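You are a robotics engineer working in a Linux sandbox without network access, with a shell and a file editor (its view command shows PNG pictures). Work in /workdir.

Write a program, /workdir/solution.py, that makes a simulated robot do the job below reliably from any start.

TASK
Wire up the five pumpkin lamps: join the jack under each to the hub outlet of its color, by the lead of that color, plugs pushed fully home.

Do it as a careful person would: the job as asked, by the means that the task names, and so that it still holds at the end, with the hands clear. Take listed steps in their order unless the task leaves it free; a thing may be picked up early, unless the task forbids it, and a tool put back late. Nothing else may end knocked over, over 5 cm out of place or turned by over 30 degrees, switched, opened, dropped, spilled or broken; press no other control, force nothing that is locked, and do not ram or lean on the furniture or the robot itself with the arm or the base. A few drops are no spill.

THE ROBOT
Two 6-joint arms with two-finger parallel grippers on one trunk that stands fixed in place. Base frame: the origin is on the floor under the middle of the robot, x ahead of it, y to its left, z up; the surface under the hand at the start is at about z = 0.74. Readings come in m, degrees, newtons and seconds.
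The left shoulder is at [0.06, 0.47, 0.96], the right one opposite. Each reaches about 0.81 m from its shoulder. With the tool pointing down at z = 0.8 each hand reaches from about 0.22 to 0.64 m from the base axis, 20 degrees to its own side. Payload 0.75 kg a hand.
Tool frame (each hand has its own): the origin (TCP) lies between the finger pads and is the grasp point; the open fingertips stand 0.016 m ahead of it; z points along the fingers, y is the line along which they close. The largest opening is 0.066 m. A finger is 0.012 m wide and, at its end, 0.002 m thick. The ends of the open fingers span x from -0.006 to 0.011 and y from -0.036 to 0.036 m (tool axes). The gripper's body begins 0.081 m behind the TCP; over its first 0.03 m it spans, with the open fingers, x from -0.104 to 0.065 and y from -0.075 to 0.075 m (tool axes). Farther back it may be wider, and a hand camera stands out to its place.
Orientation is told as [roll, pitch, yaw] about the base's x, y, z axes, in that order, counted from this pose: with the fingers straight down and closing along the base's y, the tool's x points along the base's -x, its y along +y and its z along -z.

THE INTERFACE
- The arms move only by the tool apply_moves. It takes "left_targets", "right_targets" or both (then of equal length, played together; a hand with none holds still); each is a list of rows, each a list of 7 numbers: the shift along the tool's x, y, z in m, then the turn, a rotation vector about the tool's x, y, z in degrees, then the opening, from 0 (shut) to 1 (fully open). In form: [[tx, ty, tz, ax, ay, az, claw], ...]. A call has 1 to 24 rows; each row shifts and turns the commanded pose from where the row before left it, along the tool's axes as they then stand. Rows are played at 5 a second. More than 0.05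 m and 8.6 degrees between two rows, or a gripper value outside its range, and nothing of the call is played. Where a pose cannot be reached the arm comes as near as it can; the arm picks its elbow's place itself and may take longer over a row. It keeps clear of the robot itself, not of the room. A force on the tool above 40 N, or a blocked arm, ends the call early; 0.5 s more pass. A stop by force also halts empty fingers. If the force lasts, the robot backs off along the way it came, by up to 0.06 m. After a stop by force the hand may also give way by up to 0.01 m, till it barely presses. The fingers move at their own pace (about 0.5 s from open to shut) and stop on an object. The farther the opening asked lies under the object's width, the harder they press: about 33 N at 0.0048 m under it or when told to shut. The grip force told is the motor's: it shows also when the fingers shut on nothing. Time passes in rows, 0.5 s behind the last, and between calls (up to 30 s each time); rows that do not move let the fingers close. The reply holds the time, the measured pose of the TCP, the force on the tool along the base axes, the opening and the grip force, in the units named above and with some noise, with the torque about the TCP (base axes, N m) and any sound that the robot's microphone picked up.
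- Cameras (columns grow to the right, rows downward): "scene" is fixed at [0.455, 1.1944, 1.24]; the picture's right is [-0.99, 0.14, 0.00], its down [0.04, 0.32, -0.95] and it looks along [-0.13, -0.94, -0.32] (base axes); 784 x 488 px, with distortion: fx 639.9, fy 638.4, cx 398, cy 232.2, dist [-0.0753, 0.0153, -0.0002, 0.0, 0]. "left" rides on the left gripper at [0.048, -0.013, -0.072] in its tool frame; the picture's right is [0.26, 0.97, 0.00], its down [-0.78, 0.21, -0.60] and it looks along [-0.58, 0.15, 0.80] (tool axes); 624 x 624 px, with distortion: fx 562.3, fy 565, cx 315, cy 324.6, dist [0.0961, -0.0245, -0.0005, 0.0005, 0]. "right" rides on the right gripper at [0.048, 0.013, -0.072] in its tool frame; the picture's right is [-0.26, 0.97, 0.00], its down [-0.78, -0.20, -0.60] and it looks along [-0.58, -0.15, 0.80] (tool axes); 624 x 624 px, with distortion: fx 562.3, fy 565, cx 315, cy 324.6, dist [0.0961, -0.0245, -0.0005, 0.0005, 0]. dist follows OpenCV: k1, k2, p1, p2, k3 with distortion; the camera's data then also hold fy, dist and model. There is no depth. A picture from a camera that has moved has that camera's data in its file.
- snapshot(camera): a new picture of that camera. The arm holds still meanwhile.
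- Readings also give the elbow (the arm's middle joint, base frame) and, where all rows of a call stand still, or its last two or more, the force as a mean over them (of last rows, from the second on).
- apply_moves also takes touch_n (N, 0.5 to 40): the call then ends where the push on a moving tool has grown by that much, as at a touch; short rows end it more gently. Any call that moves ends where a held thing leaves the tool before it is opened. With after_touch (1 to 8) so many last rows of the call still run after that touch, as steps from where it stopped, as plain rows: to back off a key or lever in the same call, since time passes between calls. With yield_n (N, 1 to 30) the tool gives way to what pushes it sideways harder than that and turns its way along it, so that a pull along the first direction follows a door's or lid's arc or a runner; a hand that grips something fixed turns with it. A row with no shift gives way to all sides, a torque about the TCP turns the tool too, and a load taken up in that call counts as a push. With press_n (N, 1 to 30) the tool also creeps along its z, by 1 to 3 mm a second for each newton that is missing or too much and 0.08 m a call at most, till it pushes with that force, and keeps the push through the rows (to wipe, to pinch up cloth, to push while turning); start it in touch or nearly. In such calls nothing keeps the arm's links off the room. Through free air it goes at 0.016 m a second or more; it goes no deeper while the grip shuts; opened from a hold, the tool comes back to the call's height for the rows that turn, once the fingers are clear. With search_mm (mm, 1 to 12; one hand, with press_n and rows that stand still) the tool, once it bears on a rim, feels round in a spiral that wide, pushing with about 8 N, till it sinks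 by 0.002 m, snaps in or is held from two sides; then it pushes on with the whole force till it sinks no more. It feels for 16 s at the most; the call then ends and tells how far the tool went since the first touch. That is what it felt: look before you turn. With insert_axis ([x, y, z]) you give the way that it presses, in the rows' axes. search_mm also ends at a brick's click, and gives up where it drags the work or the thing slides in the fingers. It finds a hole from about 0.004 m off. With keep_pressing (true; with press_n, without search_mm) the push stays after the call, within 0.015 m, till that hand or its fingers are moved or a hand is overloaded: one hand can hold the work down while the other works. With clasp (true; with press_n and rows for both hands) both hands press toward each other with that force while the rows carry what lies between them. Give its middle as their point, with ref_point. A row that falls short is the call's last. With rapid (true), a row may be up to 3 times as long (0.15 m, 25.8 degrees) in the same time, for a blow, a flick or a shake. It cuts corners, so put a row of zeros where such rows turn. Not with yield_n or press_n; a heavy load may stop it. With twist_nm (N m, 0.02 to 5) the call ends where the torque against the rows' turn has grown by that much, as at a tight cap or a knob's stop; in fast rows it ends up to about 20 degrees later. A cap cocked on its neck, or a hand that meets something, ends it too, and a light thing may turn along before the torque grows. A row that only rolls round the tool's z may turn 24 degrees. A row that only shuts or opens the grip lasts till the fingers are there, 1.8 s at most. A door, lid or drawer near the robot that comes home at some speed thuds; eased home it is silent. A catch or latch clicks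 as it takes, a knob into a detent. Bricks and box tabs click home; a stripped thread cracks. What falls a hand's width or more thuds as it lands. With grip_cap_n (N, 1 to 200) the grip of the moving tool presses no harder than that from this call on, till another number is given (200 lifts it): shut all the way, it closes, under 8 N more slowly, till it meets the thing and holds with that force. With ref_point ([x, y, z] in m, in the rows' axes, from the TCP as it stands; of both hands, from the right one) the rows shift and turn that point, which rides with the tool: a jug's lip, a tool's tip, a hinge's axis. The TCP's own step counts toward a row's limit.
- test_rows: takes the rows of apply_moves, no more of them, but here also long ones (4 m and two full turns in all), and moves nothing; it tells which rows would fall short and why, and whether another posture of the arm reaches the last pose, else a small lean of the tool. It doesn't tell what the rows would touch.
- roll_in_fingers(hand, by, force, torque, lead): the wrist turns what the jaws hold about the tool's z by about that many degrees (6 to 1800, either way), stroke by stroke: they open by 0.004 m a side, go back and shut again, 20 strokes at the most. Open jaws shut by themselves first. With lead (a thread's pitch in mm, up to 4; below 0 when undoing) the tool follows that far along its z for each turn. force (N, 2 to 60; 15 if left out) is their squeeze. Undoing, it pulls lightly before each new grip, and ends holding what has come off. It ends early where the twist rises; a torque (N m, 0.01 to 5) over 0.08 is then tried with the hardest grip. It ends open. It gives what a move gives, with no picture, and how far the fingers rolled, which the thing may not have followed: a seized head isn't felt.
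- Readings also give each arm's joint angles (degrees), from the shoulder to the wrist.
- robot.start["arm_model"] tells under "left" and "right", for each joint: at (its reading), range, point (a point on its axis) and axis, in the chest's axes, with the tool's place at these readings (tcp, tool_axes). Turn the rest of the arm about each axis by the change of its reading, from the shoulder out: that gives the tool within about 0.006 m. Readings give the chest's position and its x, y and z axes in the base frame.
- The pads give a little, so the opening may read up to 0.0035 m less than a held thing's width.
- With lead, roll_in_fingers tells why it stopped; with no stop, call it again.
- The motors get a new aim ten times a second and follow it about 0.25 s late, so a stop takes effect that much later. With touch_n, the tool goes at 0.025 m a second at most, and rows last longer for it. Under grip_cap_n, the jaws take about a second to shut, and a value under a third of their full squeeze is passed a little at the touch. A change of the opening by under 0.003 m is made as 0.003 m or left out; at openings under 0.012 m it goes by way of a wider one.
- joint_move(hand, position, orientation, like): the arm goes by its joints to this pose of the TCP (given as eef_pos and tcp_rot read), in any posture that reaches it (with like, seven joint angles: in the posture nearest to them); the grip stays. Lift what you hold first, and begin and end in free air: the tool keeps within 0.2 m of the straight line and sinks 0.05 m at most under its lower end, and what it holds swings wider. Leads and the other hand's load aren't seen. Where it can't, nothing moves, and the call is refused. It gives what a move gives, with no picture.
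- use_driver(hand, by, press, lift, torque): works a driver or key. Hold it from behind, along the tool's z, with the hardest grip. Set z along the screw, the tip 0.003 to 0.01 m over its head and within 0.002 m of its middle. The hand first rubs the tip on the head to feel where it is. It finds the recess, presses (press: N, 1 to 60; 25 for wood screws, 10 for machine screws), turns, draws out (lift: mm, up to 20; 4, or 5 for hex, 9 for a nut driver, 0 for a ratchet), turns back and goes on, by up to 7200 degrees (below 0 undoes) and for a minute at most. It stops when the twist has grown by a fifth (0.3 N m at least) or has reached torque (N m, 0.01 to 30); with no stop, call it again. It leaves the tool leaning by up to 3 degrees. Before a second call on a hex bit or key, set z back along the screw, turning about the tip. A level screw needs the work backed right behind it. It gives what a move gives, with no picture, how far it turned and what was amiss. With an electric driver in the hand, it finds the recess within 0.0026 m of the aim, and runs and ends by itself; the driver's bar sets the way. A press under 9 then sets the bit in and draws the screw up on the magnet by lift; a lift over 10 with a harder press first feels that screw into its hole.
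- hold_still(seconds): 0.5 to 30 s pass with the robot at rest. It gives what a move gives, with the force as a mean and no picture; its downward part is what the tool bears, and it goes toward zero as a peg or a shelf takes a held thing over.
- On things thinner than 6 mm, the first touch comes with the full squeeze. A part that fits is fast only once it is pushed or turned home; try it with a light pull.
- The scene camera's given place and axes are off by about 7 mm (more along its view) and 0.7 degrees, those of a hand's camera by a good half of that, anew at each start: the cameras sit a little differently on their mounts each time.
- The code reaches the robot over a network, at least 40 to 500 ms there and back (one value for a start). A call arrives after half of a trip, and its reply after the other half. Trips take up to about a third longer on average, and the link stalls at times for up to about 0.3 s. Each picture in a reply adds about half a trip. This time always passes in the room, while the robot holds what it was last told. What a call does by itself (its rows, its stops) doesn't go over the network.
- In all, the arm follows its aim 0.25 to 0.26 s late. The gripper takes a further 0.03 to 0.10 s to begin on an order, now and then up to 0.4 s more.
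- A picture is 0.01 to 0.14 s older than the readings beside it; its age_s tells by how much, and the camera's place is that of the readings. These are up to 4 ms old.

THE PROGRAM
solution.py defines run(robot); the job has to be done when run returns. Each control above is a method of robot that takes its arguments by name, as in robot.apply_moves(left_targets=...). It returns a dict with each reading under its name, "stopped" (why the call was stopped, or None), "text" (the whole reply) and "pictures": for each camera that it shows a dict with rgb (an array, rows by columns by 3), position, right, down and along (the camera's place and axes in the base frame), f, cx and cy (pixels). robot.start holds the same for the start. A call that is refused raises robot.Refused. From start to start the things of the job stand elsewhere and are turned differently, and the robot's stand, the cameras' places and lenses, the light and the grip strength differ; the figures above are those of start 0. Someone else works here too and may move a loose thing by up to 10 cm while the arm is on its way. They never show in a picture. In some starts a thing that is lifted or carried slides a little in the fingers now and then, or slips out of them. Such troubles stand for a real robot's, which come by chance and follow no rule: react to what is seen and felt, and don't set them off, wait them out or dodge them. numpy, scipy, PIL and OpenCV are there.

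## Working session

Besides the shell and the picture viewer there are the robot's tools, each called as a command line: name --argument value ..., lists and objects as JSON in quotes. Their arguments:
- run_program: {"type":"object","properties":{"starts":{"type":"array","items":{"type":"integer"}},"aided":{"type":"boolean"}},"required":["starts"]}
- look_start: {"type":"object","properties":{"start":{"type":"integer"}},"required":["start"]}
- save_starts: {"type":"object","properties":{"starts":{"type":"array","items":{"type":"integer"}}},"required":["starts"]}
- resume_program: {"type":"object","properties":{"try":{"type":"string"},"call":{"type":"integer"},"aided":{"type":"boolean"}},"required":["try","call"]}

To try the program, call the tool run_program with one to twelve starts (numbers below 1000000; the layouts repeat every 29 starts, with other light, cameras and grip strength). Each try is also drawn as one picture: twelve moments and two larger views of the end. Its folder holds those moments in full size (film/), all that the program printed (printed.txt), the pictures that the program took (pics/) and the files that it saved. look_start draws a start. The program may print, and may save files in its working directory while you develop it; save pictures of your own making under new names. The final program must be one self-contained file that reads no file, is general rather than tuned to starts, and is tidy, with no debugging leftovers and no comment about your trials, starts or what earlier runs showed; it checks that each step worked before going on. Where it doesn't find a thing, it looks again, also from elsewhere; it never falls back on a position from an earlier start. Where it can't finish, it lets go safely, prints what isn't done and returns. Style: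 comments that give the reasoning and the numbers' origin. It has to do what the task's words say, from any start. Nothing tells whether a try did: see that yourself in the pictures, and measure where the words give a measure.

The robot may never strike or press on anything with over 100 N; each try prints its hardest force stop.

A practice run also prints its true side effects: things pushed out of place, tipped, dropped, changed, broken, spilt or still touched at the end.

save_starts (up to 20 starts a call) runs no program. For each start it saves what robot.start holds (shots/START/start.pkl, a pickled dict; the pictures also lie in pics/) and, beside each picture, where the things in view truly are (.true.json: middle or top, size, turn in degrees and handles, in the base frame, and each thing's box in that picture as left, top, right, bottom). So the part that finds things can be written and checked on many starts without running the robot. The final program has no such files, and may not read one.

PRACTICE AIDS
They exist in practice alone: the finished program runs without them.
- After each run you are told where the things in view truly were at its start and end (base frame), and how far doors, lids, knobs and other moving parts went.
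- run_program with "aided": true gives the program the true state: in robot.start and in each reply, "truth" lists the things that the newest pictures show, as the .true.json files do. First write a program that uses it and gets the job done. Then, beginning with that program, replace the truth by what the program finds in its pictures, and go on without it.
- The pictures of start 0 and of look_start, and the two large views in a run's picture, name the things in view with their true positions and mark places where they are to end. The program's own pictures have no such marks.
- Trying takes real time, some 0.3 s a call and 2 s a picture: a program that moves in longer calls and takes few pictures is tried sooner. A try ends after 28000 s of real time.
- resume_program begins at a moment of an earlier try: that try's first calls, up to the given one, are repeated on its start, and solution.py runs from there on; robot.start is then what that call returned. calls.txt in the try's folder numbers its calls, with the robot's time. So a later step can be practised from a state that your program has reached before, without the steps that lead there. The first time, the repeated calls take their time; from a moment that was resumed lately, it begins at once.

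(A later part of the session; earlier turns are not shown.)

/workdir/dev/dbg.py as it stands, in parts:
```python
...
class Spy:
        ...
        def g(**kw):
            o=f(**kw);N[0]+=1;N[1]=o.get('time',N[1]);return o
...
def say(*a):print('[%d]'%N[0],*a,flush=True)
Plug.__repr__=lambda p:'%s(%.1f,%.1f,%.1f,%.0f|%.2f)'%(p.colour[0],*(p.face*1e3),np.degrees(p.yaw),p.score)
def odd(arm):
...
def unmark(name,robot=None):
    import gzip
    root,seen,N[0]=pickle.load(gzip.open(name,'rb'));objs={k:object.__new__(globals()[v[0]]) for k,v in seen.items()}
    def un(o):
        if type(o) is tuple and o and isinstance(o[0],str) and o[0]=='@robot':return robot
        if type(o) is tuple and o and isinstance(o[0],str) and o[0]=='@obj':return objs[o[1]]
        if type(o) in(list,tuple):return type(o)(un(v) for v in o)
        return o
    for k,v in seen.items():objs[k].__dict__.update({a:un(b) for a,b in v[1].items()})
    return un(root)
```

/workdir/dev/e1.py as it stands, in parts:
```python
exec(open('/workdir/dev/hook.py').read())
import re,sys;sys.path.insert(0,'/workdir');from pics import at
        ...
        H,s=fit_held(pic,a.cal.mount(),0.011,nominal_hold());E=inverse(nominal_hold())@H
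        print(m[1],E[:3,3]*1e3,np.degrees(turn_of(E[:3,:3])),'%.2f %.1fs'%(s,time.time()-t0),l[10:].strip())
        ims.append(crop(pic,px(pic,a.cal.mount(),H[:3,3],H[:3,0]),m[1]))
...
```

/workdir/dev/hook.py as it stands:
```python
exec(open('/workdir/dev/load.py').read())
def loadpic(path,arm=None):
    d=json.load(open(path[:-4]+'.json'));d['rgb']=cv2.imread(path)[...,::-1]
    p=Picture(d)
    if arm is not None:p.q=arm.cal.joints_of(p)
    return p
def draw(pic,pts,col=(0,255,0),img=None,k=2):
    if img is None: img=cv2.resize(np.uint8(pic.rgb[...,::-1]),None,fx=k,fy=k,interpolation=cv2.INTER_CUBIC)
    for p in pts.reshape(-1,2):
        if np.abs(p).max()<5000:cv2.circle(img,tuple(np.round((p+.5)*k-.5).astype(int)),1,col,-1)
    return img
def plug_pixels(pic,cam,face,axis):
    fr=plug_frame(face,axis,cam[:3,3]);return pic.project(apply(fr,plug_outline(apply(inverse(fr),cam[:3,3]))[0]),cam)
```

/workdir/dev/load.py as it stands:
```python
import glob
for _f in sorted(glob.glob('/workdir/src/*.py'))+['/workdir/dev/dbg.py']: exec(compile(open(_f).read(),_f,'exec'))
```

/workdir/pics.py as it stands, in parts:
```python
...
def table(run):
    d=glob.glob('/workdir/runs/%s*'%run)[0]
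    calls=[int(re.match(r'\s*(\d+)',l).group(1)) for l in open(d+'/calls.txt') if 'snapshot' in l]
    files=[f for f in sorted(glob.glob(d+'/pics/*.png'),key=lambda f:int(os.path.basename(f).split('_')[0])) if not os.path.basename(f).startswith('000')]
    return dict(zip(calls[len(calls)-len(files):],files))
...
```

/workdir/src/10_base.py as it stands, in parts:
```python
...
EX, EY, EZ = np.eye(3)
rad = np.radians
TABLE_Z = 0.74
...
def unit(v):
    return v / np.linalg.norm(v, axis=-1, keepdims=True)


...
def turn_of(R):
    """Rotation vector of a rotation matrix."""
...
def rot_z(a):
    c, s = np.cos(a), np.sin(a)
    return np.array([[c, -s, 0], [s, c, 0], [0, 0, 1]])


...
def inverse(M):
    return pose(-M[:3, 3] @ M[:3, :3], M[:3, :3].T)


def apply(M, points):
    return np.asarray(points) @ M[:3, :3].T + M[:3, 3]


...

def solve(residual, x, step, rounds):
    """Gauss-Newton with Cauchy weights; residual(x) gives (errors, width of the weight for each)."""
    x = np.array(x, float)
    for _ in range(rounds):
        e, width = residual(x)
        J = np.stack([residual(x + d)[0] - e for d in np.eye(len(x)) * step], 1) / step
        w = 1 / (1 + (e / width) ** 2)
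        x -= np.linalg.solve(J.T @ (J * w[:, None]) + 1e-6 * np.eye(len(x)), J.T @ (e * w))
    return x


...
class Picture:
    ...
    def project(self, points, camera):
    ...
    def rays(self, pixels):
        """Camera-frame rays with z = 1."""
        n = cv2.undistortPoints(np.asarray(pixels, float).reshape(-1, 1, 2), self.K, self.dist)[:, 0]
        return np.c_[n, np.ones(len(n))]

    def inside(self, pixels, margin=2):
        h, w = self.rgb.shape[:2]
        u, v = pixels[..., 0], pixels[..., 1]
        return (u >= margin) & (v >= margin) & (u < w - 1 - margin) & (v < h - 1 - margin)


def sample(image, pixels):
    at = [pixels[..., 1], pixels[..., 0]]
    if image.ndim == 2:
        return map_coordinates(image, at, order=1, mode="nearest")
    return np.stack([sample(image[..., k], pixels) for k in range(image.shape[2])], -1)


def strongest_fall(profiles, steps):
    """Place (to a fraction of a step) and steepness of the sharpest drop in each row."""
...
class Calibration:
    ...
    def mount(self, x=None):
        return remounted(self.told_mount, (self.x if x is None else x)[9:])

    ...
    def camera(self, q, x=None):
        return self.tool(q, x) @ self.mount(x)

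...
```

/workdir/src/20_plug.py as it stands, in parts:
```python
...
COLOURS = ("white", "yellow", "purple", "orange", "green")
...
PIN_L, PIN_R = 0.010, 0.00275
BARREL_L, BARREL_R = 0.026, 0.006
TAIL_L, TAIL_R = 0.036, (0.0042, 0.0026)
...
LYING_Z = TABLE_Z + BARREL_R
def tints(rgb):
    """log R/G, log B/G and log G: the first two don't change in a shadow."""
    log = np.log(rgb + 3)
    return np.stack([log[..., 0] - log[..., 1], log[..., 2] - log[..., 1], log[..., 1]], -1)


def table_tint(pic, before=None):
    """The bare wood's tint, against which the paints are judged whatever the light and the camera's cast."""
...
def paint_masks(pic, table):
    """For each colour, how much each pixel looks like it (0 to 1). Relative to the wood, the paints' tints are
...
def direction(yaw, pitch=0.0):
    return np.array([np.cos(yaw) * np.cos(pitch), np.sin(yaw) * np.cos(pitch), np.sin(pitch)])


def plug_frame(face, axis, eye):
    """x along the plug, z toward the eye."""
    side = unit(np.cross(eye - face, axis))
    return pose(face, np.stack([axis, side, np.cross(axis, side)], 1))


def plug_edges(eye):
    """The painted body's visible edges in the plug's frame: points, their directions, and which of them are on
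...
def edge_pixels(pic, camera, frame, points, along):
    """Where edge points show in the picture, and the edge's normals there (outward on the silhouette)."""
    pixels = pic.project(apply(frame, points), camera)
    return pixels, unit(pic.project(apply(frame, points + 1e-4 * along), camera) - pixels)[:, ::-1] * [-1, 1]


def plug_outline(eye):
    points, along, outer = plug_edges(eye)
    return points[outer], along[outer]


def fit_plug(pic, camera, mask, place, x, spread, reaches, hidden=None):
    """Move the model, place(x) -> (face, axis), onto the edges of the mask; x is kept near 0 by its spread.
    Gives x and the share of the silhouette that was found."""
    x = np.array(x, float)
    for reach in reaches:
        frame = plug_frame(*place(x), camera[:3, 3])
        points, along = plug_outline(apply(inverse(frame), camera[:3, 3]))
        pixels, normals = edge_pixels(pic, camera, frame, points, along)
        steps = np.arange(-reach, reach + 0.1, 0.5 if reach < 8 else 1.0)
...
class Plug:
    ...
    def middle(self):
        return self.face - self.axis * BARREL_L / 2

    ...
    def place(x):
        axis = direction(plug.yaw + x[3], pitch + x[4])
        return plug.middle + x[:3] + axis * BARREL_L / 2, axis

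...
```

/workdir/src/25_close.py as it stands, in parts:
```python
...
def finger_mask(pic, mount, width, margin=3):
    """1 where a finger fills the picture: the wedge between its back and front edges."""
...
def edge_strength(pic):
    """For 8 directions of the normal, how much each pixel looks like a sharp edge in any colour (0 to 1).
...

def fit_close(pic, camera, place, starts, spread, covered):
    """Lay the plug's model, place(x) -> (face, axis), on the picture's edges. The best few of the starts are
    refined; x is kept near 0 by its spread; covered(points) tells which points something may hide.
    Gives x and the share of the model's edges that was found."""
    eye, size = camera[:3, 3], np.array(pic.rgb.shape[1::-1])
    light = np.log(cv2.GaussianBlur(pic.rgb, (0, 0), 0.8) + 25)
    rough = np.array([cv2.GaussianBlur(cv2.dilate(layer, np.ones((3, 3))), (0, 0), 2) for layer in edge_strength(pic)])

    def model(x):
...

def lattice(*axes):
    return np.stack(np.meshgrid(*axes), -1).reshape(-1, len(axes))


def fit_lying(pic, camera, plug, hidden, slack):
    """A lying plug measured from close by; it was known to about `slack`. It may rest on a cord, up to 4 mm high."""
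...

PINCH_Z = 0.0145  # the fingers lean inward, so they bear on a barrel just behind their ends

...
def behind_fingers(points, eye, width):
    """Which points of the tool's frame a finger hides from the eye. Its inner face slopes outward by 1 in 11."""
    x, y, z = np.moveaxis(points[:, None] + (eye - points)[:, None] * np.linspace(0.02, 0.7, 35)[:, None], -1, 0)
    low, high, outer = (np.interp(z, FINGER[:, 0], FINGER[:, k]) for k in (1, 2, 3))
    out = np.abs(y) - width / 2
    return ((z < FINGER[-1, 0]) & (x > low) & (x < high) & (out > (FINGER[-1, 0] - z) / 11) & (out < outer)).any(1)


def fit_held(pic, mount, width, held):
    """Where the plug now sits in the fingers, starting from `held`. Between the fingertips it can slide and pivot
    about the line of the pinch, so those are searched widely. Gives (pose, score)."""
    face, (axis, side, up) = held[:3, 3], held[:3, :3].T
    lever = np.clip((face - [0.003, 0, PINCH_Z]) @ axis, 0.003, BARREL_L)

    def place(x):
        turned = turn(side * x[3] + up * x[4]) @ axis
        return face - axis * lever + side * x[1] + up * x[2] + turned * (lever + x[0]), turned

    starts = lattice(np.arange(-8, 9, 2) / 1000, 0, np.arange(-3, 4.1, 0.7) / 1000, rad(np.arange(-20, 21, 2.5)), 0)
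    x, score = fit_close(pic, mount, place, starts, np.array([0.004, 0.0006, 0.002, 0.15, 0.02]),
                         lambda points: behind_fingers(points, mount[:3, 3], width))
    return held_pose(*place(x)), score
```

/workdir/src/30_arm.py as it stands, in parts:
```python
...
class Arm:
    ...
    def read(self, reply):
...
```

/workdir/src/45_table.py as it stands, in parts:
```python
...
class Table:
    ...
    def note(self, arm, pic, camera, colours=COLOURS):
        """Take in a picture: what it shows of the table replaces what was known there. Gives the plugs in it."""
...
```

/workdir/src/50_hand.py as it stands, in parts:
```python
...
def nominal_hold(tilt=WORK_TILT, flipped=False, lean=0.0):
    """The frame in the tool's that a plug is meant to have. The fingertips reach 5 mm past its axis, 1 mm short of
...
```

View /workdir/viz/g.png

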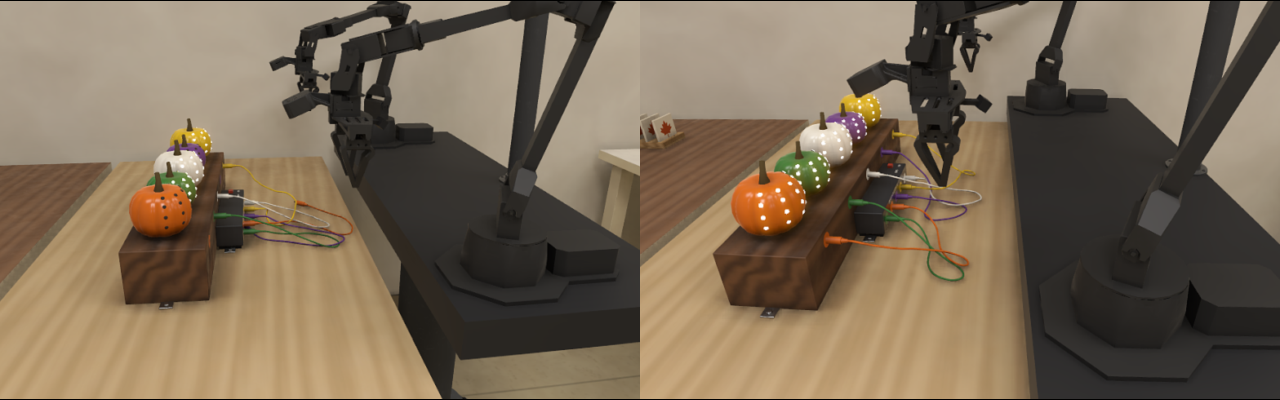

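```bash
cd /workdir && cp -r src src_020 && python3 - <<'E'
import re
p='src/10_base.py';s=open(p).read()
s=s.replace("return v / np.linalg.norm(v, axis=-1, keepdims=True)","return v / (np.linalg.norm(v, axis=-1, keepdims=True) + 1e-15)")
s=s.replace('''def solve(residual''','''def lattice(*axes):
    return np.stack(np.meshgrid(*axes), -1).reshape(-1, len(axes))


def solve(residual''')
open(p,'w').write(s)

p='src/20_plug.py';s=open(p).read()
a=s.index('def fit_plug(');
s=s[:a]+'''def resting_height(pitch):
    """Height of the barrel's middle where a plug touches the table with its pin, a rim or its tail. A springy
    cord can hold the tail up, so that the plug stands on its pin."""
    s, r = np.array([PIN_L, 0, -BARREL_L, -TAIL_L]) + BARREL_L / 2, np.array([PIN_R, BARREL_R, BARREL_R, TAIL_R[1]])
    return TABLE_Z + (r * np.cos(pitch) - s * np.sin(pitch)).max()


class Plug:
    """A plug: the middle of its barrel's front face, the way its pin points, and where it was seen from."""

    def __init__(self, colour, face, axis, score=1.0, eye=None):
        self.colour, self.face, self.axis, self.score = colour, face, axis, score
        self.eye = face + EZ if eye is None else eye
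        self.middle, self.tail = face - axis * BARREL_L / 2, face - axis * TAIL_L
        self.yaw, self.pitch = np.arctan2(axis[1], axis[0]), np.arcsin(axis[2])

    def varied(self, x):
        """(face, axis) with the plug moved along and across, raised, turned and pitched by x. It keeps its distance
        from the table as it pitches, and rises along the line of sight, which one picture leaves open."""
        axis = direction(self.yaw + x[3], self.pitch + x[4])
        rise = x[2] + resting_height(self.pitch + x[4]) - resting_height(self.pitch)
        sight = self.eye - self.middle
        return self.middle + rot_z(self.yaw)[:, :2] @ x[:2] + sight / sight[2] * rise + axis * BARREL_L / 2, axis


def fit_paint(pic, camera, mask, plug, hidden, spread):
    """Move the plug's silhouette onto the edges of its paint. Its score is the share of them that was found."""
    eye, x = camera[:3, 3], np.zeros(5)
    wide = 0.003 * pic.K[0, 0] / np.linalg.norm(plug.middle - eye)
    for reach in (max(wide, 5), max(wide / 2, 4), 3, 3):
        frame = plug_frame(*plug.varied(x), eye)
        points, along = plug_outline(apply(inverse(frame), eye))
        pixels, normals = edge_pixels(pic, camera, frame, points, along)
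        steps = np.arange(-reach, reach + 0.1, 0.5)
        offset, steep = strongest_fall(sample(mask, pixels[:, None] + normals[:, None] * steps[:, None]), steps)
        edges = pixels + normals * offset[:, None]
        open_view = pic.inside(pixels) & (sample(hidden, pixels) < 0.5)
        good = (steep > 0.03) & pic.inside(edges) & open_view
        if reach <= 3:
            # The mask tells which edge is the plug's; the picture itself tells its place more finely.
            fine = np.arange(-2.5, 2.6, 0.5)
            rgb = sample(pic.rgb, edges[:, None] + normals[:, None] * fine[:, None])
            gap = unit(rgb[:, :2].mean(1) - rgb[:, -2:].mean(1))
            edges += normals * strongest_fall((rgb * gap[:, None]).sum(-1), fine)[0][:, None]

        def residual(y):
            e = ((pic.project(apply(plug_frame(*plug.varied(y), eye), points), camera) - edges) * normals).sum(1)[good]
            return np.r_[e, y / spread], np.r_[np.full(len(e), max(reach / 4, 0.7)), np.full(5, 3.0)]

        x = solve(residual, x, 1e-6, 3)
    hits = (np.abs(residual(x)[0][:-5]) < 1.3).sum()
    return Plug(plug.colour, *plug.varied(x), hits / max(open_view.sum(), 0.6 * len(points), 1), eye)


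def on_plane(pic, camera, pixels, z):
    d = pic.rays(pixels) @ camera[:3, :3].T
    depth = (z - camera[2, 3]) / np.minimum(d[:, 2], -1e-3)
    return camera[:3, 3] + d * depth[:, None], depth


def outline_contrast(pic, camera, mask, face, axis, shifts):
    """Paint just inside less paint just outside of a plug's silhouette, for each shift of the plug."""
    frame = plug_frame(face, axis, camera[:3, 3])
    points, along = plug_outline(apply(inverse(frame), camera[:3, 3]))
    pixels, normals = edge_pixels(pic, camera, frame, points, along)
    normals *= 0.0017 * pic.K[0, 0] / np.linalg.norm(face - camera[:3, 3])
    cord = pic.project(face - axis * (TAIL_L + np.array([[0.001], [0.003], [0.005]])), camera)
    ahead = pic.project(face + axis * (PIN_L + np.array([[0.003], [0.005], [0.007]])), camera)
    moves = (pic.project(face + shifts, camera) - pic.project(face, camera))[:, None]

    def paint(p):
        p = np.clip(p + moves + 0.5, 0, np.array(mask.shape[::-1]) - 1).astype(int)
        return mask[p[..., 1], p[..., 0]].mean(1)

    return paint(pixels - normals) - paint(pixels + normals) + 0.1 * (paint(cord) - paint(ahead))


def plug_at(pic, camera, colour, mask, pixel, hidden):
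    """The plug whose barrel covers the pixel, or None. Most lie level, so a pitched one has to fit clearly better."""
    fits = []
    for pitch in rad([0, -30, -55]):
        spot, best = on_plane(pic, camera, pixel, resting_height(pitch))[0][0], (0.4, None, None)
        for yaw in rad(np.arange(0, 360, 10)):
            axis = direction(yaw, pitch)
            face = spot + axis * BARREL_L / 2
            shifts = lattice(np.arange(-11, 12, 2), [-1.5, 0, 1.5]) / 1000 @ rot_z(yaw)[:, :2].T
            contrast = outline_contrast(pic, camera, mask, face, axis, shifts)
            if contrast.max() > best[0]:
                best = (contrast.max(), face + shifts[contrast.argmax()], axis)
        if best[1] is not None:
            spread = np.array([0.02, 0.02, 0.004, 0.5, 0.3] if pitch else [0.02, 0.02, 0.0003, 0.5, 0.03])
            fits.append(fit_paint(pic, camera, mask, Plug(colour, *best[1:], eye=camera[:3, 3]), hidden, spread))
            fits[-1].score -= 0.12 * (pitch != 0)
            if fits[-1].score > 0.8:
                break
    return max((plug for plug in fits if plug.score > 0.5), key=lambda plug: plug.score, default=None)


def find_plugs(pic, camera, masks, may_lie_at, hidden):
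    """Plugs on the table: spots of paint as thick as a barrel, to which the model is then fitted."""
    plugs = []
    for colour, mask in masks.items():
        thick = cv2.distanceTransform(np.pad((mask > 0.5).astype(np.uint8), 1), cv2.DIST_L2, 5)[1:-1, 1:-1]
        v, u = np.nonzero((thick >= cv2.dilate(thick, np.ones((7, 7)))) & (thick > 4))
        if not len(u):
            continue
        spots, depth = on_plane(pic, camera, np.c_[u, v], LYING_Z)
        ratio = thick[v, u] * depth / (pic.K[0, 0] * BARREL_R)
        tried = []
        for i in np.argsort(-ratio):
            if (0.6 < ratio[i] < 1.6 and may_lie_at(spots[i]) and len(tried) <= 10
                    and all(np.linalg.norm(spots[i] - p) > 0.012 for p in tried)):
                plug = plug_at(pic, camera, colour, mask, [u[i], v[i]], hidden)
                tried.append(spots[i])
                if plug is not None:
                    plugs.append(plug)
                    tried.append(plug.middle)
    plugs.sort(key=lambda p: -p.score)
    return [p for i, p in enumerate(plugs) if all(np.linalg.norm(p.middle - o.middle) > 0.009 for o in plugs[:i])]
'''
open(p,'w').write(s)

p='src/25_close.py';s=open(p).read()
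a=s.index('def fit_close(');b=s.index('PINCH_Z =')
s=s[:a]+'''def fit_close(pic, camera, place, turns, slides, spread, covered):
    """Lay the plug's model, place(x) -> (face, axis), on the picture's edges. Each of the values `turns` of x is
    tried with all `slides`, which only shift the plug, and the best few are refined. x is kept near 0 by its
    spread; covered(points) tells which points something may hide. Gives x and the share of edges that was found."""
    eye, size = camera[:3, 3], np.array(pic.rgb.shape[1::-1])
    light = np.log(cv2.GaussianBlur(pic.rgb, (0, 0), 0.8) + 25)
    rough = np.array([cv2.GaussianBlur(cv2.dilate(layer, np.ones((3, 3))), (0, 0), 2) for layer in edge_strength(pic)])

    def model(x):
        frame = plug_frame(*place(x), eye)
        points, along, _ = plug_edges(apply(inverse(frame), eye))
        pixels, normals = edge_pixels(pic, camera, frame, points, along)
        shown = ~covered(apply(frame, points)) & pic.inside(pixels, 4)
        return points[shown], pixels[shown], normals[shown], shown.sum() / max(len(shown), 1)

    def unlikely(x):
        return 0.004 * ((x / spread) ** 2).sum(-1)

    def slid(x):
        _, pixels, normals, share = model(x)
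        face = place(x)[0]
        shifts = slides[:, :3] @ [place(x + step)[0] - face for step in np.eye(5)[:3]]
        moves = pic.project(face + shifts, camera) - pic.project(face, camera)
        u, v = np.moveaxis(np.clip(pixels + moves[:, None] + 0.5, 0, size - 1).astype(int), -1, 0)
        layer = np.round(np.arctan2(normals[:, 1], normals[:, 0]) * 8 / np.pi).astype(int) % 8
        merit = rough[layer, v, u].sum(1) / max(len(pixels), 1) * min(share / 0.6, 1) - unlikely(x + slides)
        return merit.max(), x + slides[merit.argmax()]

    def refine(x):
        for reach in (7, 5, 3, 3):
            points, pixels, normals, share = model(x)
            if share < 0.3:
                return x, 0.0
            steps = np.arange(-reach - 1, reach + 1.1, 0.5)
            line = pixels[:, None] + normals[:, None] * steps[:, None]
            beside = (normals[:, ::-1] * [-1, 1])[:, None]
            profiles = np.mean([sample(light, line + beside * k) for k in (-1.5, 0, 1.5)], 0)
            sharp = np.linalg.norm(np.gradient(profiles, 0.5, axis=1), axis=2)
            peak = (sharp[:, 1:-1] >= sharp[:, :-2]) & (sharp[:, 1:-1] >= sharp[:, 2:])
            i, k = np.arange(len(sharp)), 1 + (peak * np.sqrt(sharp[:, 1:-1]) * np.exp(-(steps[1:-1] / reach) ** 2)).argmax(1)
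            a, b, c = sharp[i, k - 1], sharp[i, k], sharp[i, k + 1]
            edges = pixels + normals * (steps[k] + 0.5 * (a - c) / np.minimum(2 * (a - 2 * b + c), -1e-9))[:, None]
            weight = np.clip(b / 0.02 - 0.6, 0, 1) * peak.any(1)  # grain alone reaches about 0.012 a pixel

            def residual(y):
                e = ((pic.project(apply(plug_frame(*place(y), eye), points), camera) - edges) * normals).sum(1)
                return np.r_[np.clip(e, -20, 20) * weight, y / spread], np.r_[np.full(len(e), reach / 2.5), np.full(5, 3.0)]

            x = solve(residual, x, 1e-6, 3)
        return x, (weight * (np.abs(residual(x)[0][:-5]) < 1.6)).mean() * min(share / 0.6, 1)

    starts = sorted(map(slid, turns), key=lambda start: -start[0])
    return max((refine(x) for _, x in starts[:8]), key=lambda fit: fit[1] - unlikely(fit[0]))


def fit_loose(pic, camera, plug, hidden):
    """A plug measured from close by. It was known to about 3 mm across the line of sight; only if it isn't
    found so are other heights and pitches searched."""
    def fit(heights, yaws, pitches, spread):
        span = np.arange(-7, 7.1, 0.7) / 1000
        x, score = fit_close(pic, camera, plug.varied, lattice(0, 0, np.array(heights) / 1000, rad(yaws), pitches),
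                             lattice(span, span, 0, 0, 0), np.array(spread), lambda points: sample(hidden, pic.project(points, camera)) > 0)
        return Plug(plug.colour, *plug.varied(x), score, camera[:3, 3])

    near = fit([0, 2], [-6, 0, 6], rad([-4, 0, 4]), [0.003, 0.003, 0.0012, 0.1, 0.04])
    if near.score > 0.85:
        return near
    clear = (plug.middle[2] - resting_height(plug.pitch)) * 1000
    far = fit(np.array([0, 7, 15, 25]) - clear, np.arange(-18, 19, 6), rad(np.arange(-70, 21, 5)) - plug.pitch, [0.003, 0.003, 0.008, 0.15, 0.4])
    return far if far.score > near.score + 0.08 else near


'''+s[b:]
s=s.replace('''    starts = lattice(np.arange(-8, 9, 2) / 1000, 0, np.arange(-3, 4.1, 0.7) / 1000, rad(np.arange(-20, 21, 2.5)), 0)
    x, score = fit_close(pic, mount, place, starts, np.array([0.004, 0.0006, 0.002, 0.15, 0.02]),
                         lambda points: behind_fingers(points, mount[:3, 3], width))''','''    turns = lattice(np.arange(-8, 9, 4) / 1000, 0, 0, rad(np.arange(-30, 31, 2.5)), 0)
    slides = lattice([-0.001, 0.001], 0, np.arange(-4, 5.1, 0.5) / 1000, 0, 0)
    x, score = fit_close(pic, mount, place, turns, slides, np.array([0.004, 0.0006, 0.002, 0.15, 0.02]),
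                         lambda points: behind_fingers(points, mount[:3, 3], width))''')
open(p,'w').write(s)
p='dev/dbg.py';s=open(p).read()
s=s.replace("""'%s(%.1f,%.1f,%.1f,%.0f|%.2f)'%(p.colour[0],*(p.face*1e3),np.degrees(p.yaw),p.score)""","""'%s(%.1f,%.1f,%.1f,%.0f,%.0f|%.2f)'%(p.colour[0],*(p.face*1e3),np.degrees(p.yaw),np.degrees(p.pitch),p.score)""")
s=s.replace("    return un(root)","    job=un(root)\n    for p in job.table.plugs+job.table.doubted:p.__init__(p.colour,p.face,p.axis,p.score,getattr(p,'eye',None))\n    return job")
open(p,'w').write(s)
E
cat dev/load.py
cat > dev/e2.py <<'E'
"""re-run survey views and close looks of a run with the present code"""
exec(open('/workdir/dev/hook.py').read())
import re,sys,glob;sys.path.insert(0,'/workdir');from pics import at
run=sys.argv[1];what=sys.argv[2];calls=[int(c) for c in sys.argv[3:]]
states=sorted(int(re.search(r'_(\d+).pkl',f)[1]) for f in glob.glob(f'runs/{run}/state_*.pkl'))
ims=[]
def crop(pic,px,txt):
    c=px.mean(0);r=max(np.abs(px-c).max()*1.3,30);k=130/r
    A=np.array([[k,0,130-k*c[0]],[0,k,130-k*c[1]]]);im=cv2.warpAffine(np.uint8(255*(pic.rgb[...,::-1]/255)**.7),A,(260,260),flags=cv2.INTER_CUBIC)
    for p in (px-c)*k+130:cv2.circle(im,tuple(np.round(p).astype(int)),1,(255,255,0),-1)
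    cv2.putText(im,txt,(3,15),0,.5,(0,0,255),2);return im
def px(pic,cam,f,a):
    fr=plug_frame(f,a,cam[:3,3]);return pic.project(apply(fr,plug_edges(apply(inverse(fr),cam[:3,3]))[0]),cam)
last=[]
for l in open(f'runs/{run}/printed.txt'):
    m=re.match(r'\[(\d+)\]\s+(held|seen|view)',l)
    if not m or m[2][0] not in what or (calls and int(m[1]) not in calls):continue
    n=int(m[1]);job=unmark(f'runs/{run}/state_%d.pkl'%max([s for s in states if s<n] or states[:1]));S=job.station
    f=at(run,n);a=S.arms['right' in f];pic=loadpic(f,a);t0=time.time();cam=a.cal.camera(pic.q)
    if m[2]=='held':
        H,s=fit_held(pic,a.cal.mount(),0.011,nominal_hold());E=inverse(nominal_hold())@H
        print(n,E[:3,3]*1e3,np.degrees(turn_of(E[:3,:3])),'%.2f %.1fs'%(s,time.time()-t0),'|',l[10:].strip()[:80])
        ims.append(crop(pic,px(pic,a.cal.mount(),H[:3,3],H[:3,0]),m[1]))
    elif m[2]=='view':
        a.width=0.066;a.table=table_tint(pic,a.table);last=job.table.note(a,pic,cam);print(n,last,'%.1fs'%(time.time()-t0),'\n     |',l[10:].strip()[:200])
        for p in last:
            if abs(p.pitch)>.15 or p.score<.7:ims.append(crop(pic,px(pic,cam,p.face,p.axis),'%d %s %.0f %.2f'%(n,p.colour[0],np.degrees(p.pitch),p.score)))
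    else:
        w=re.search(r'was (\w)\((.*?)\|',l);v=[float(x) for x in w[2].split(',')]+[0];p=Plug([c for c in COLOURS if c[0]==w[1]][0],np.array(v[:3])/1e3,direction(rad(v[3]),rad(v[4])))
        p=([q for q in last if np.linalg.norm(q.face-p.face)<.015]+[p])[0]
        p=fit_loose(pic,cam,p,finger_mask(pic,a.cal.mount(),0.03));print(n,p,'%.1fs'%(time.time()-t0),'|',l[10:].strip())
        ims.append(crop(pic,px(pic,cam,p.face,p.axis),m[1]))
while len(ims)%7 or not ims:ims.append(np.zeros((260,260,3),np.uint8))
cv2.imwrite('viz/g.png',np.vstack([np.hstack(ims[i:i+7]) for i in range(0,len(ims),7)]))
E
python3 dev/e2.py 020_start0 v 598 125 430 434;python3 dev/e2.py 020_start1 vs 542 575 578 595 511 457
```

```text
import glob
for _f in sorted(glob.glob('/workdir/src/*.py'))+['/workdir/dev/dbg.py']: exec(compile(open(_f).read(),_f,'exec'))
125 [p(460.4,-7.3,746.0,-120,-0|1.00), p(390.7,62.6,746.0,-121,0|1.00), g(450.2,138.6,746.0,-120,-0|0.81), w(316.4,-129.1,748.4,-118,-48|0.75), g(414.4,159.1,746.0,-119,-0|0.67), w(282.0,-133.4,747.9,-118,-35|0.59), w(492.3,127.4,746.0,-164,0|0.53)] 1.8s 
     | (0, 0.09) [p(460.4,-7.3,746.0,-120|1.00), p(390.7,62.6,746.0,-121|1.00), g(450.2,138.6,746.0,-120|0.83), g(414.4,159.1,746.0,-119|0.67), w(277.2,-145.1,746.0,-109|0.56), w(492.3,127.5,746.0,-164|0.53)
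430 [p(486.6,9.5,746.0,-68,0|1.00), w(225.5,-9.4,746.6,138,-22|0.80)] 0.7s 
     | (1, 0.09) [p(486.6,9.5,746.0,-68|1.00), w(240.0,-27.8,746.0,-51|0.72)]
434 [w(223.7,-6.4,746.0,128,-0|0.91), p(485.1,10.6,746.0,-69,-0|0.90)] 0.9s 
     | (0, 0.09) [w(223.7,-6.4,746.0,128|0.91), p(485.1,10.6,746.0,-69|0.90)]
598 [p(486.7,9.8,746.0,-68,0|1.00)] 0.3s 
     | (1, 0.09) [p(486.7,9.8,746.0,-68|1.00)]
457 w(472.1,-109.9,747.9,-35,-1|0.97) 0.6s | en w(472.1,-109.9,747.9,-35|0.97) pitch -1 was w(475.0,-111.2,746.0,-35|0.96)
511 g(486.9,186.5,746.7,-100,1|0.99) 0.6s | en g(486.9,186.5,746.7,-100|1.00) pitch 1 was g(486.9,189.5,746.1,-100|0.79)
542 [] 0.4s 
     | (1, 0.09) []
575 [y(364.6,162.9,746.2,31,1|0.91), g(507.3,186.9,746.0,2,0|0.75)] 0.8s 
     | (0, 0.09) [y(364.6,163.0,746.1,31|0.91), g(507.3,186.9,746.0,2|0.75)]
578 [y(362.2,161.7,746.0,42,-1|1.00), g(506.6,186.4,746.1,2,0|0.98)] 0.6s 
     | (0, 0.29) [y(362.1,161.6,745.9,41|1.00), g(506.6,186.4,746.0,2|0.98)]
595 y(361.9,159.4,746.2,41,-25|0.86) 3.3s | en y(363.0,160.1,746.3,35|0.60) pitch 1 was y(362.1,161.6,745.9,41|1.00)
```

View /workdir/viz/g.png

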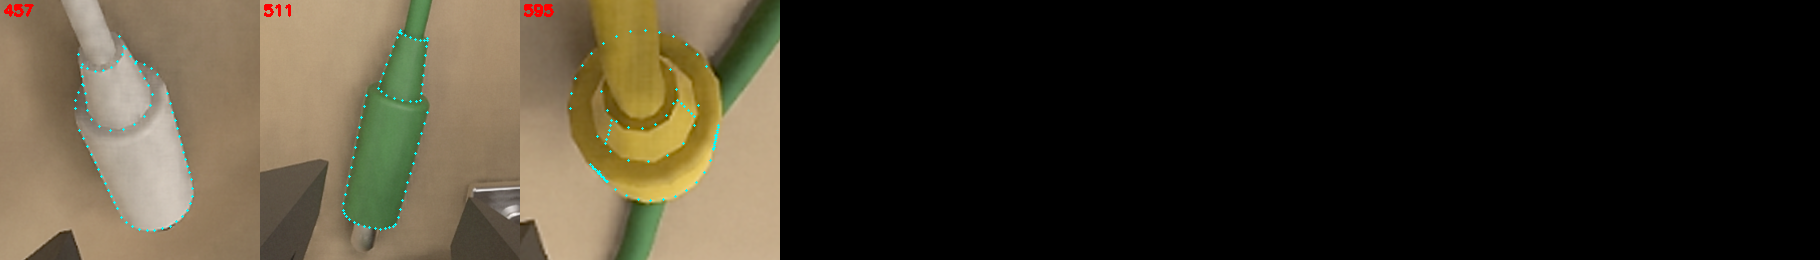

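```bash
cd /workdir && cat > dev/t.py <<'E'
exec(open('/workdir/dev/hook.py').read())
import sys;sys.path.insert(0,'/workdir');from pics import at
ims=[]
for run,st,n,c in(('020_start0',595,598,(272,410)),('020_start1',539,542,(277,402))):
    job=unmark(f'runs/{run}/state_{st}.pkl');a=job.station.arms[1];pic=loadpic(at(run,n),a);a.table=table_tint(pic,a.table);cam=a.cal.camera(pic.q)
    m=paint_masks(pic,a.table)['orange'];u,v=c
    print(a.table,tints(pic.rgb[v-2:v+3,u-2:u+3].mean((0,1)))-a.table,job.table.doubted)
    hid=finger_mask(pic,a.cal.mount(),0.066)
    thick=cv2.distanceTransform((m>.5).astype(np.uint8),cv2.DIST_L2,5);print(thick[v-20:v+20,u-20:u+20].max(),hid[v,u],cam[:3,3])
    print(plug_at(pic,cam,'orange',m,[u,v],hid))
    ims+=[cv2.resize(np.uint8(pic.rgb[v-50:v+50,u-50:u+50,::-1]),None,fx=4,fy=4),cv2.cvtColor(cv2.resize(np.uint8(m[v-50:v+50,u-50:u+50]*255),None,fx=4,fy=4),8)]
cv2.imwrite('viz/g.png',np.hstack(ims))
E
python3 dev/t.py
```

```text
[ 0.2 -0.3  4.5] [ 0.5 -0.4 -0.3] [o(248.1,-432.5,745.8,-81,-1|0.93), o(256.7,-421.2,745.9,-85,-0|0.95)]
4.3938 0 [ 0.4 -0.1  1.1]
o(350.5,-150.3,746.0,-43,0|1.00)
[ 0.2 -0.3  5. ] [ 0.5 -0.3 -0.3] []
4.3938 0 [ 0.4 -0.1  1.1]
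o(356.4,-148.0,746.0,-57,0|1.00)
```

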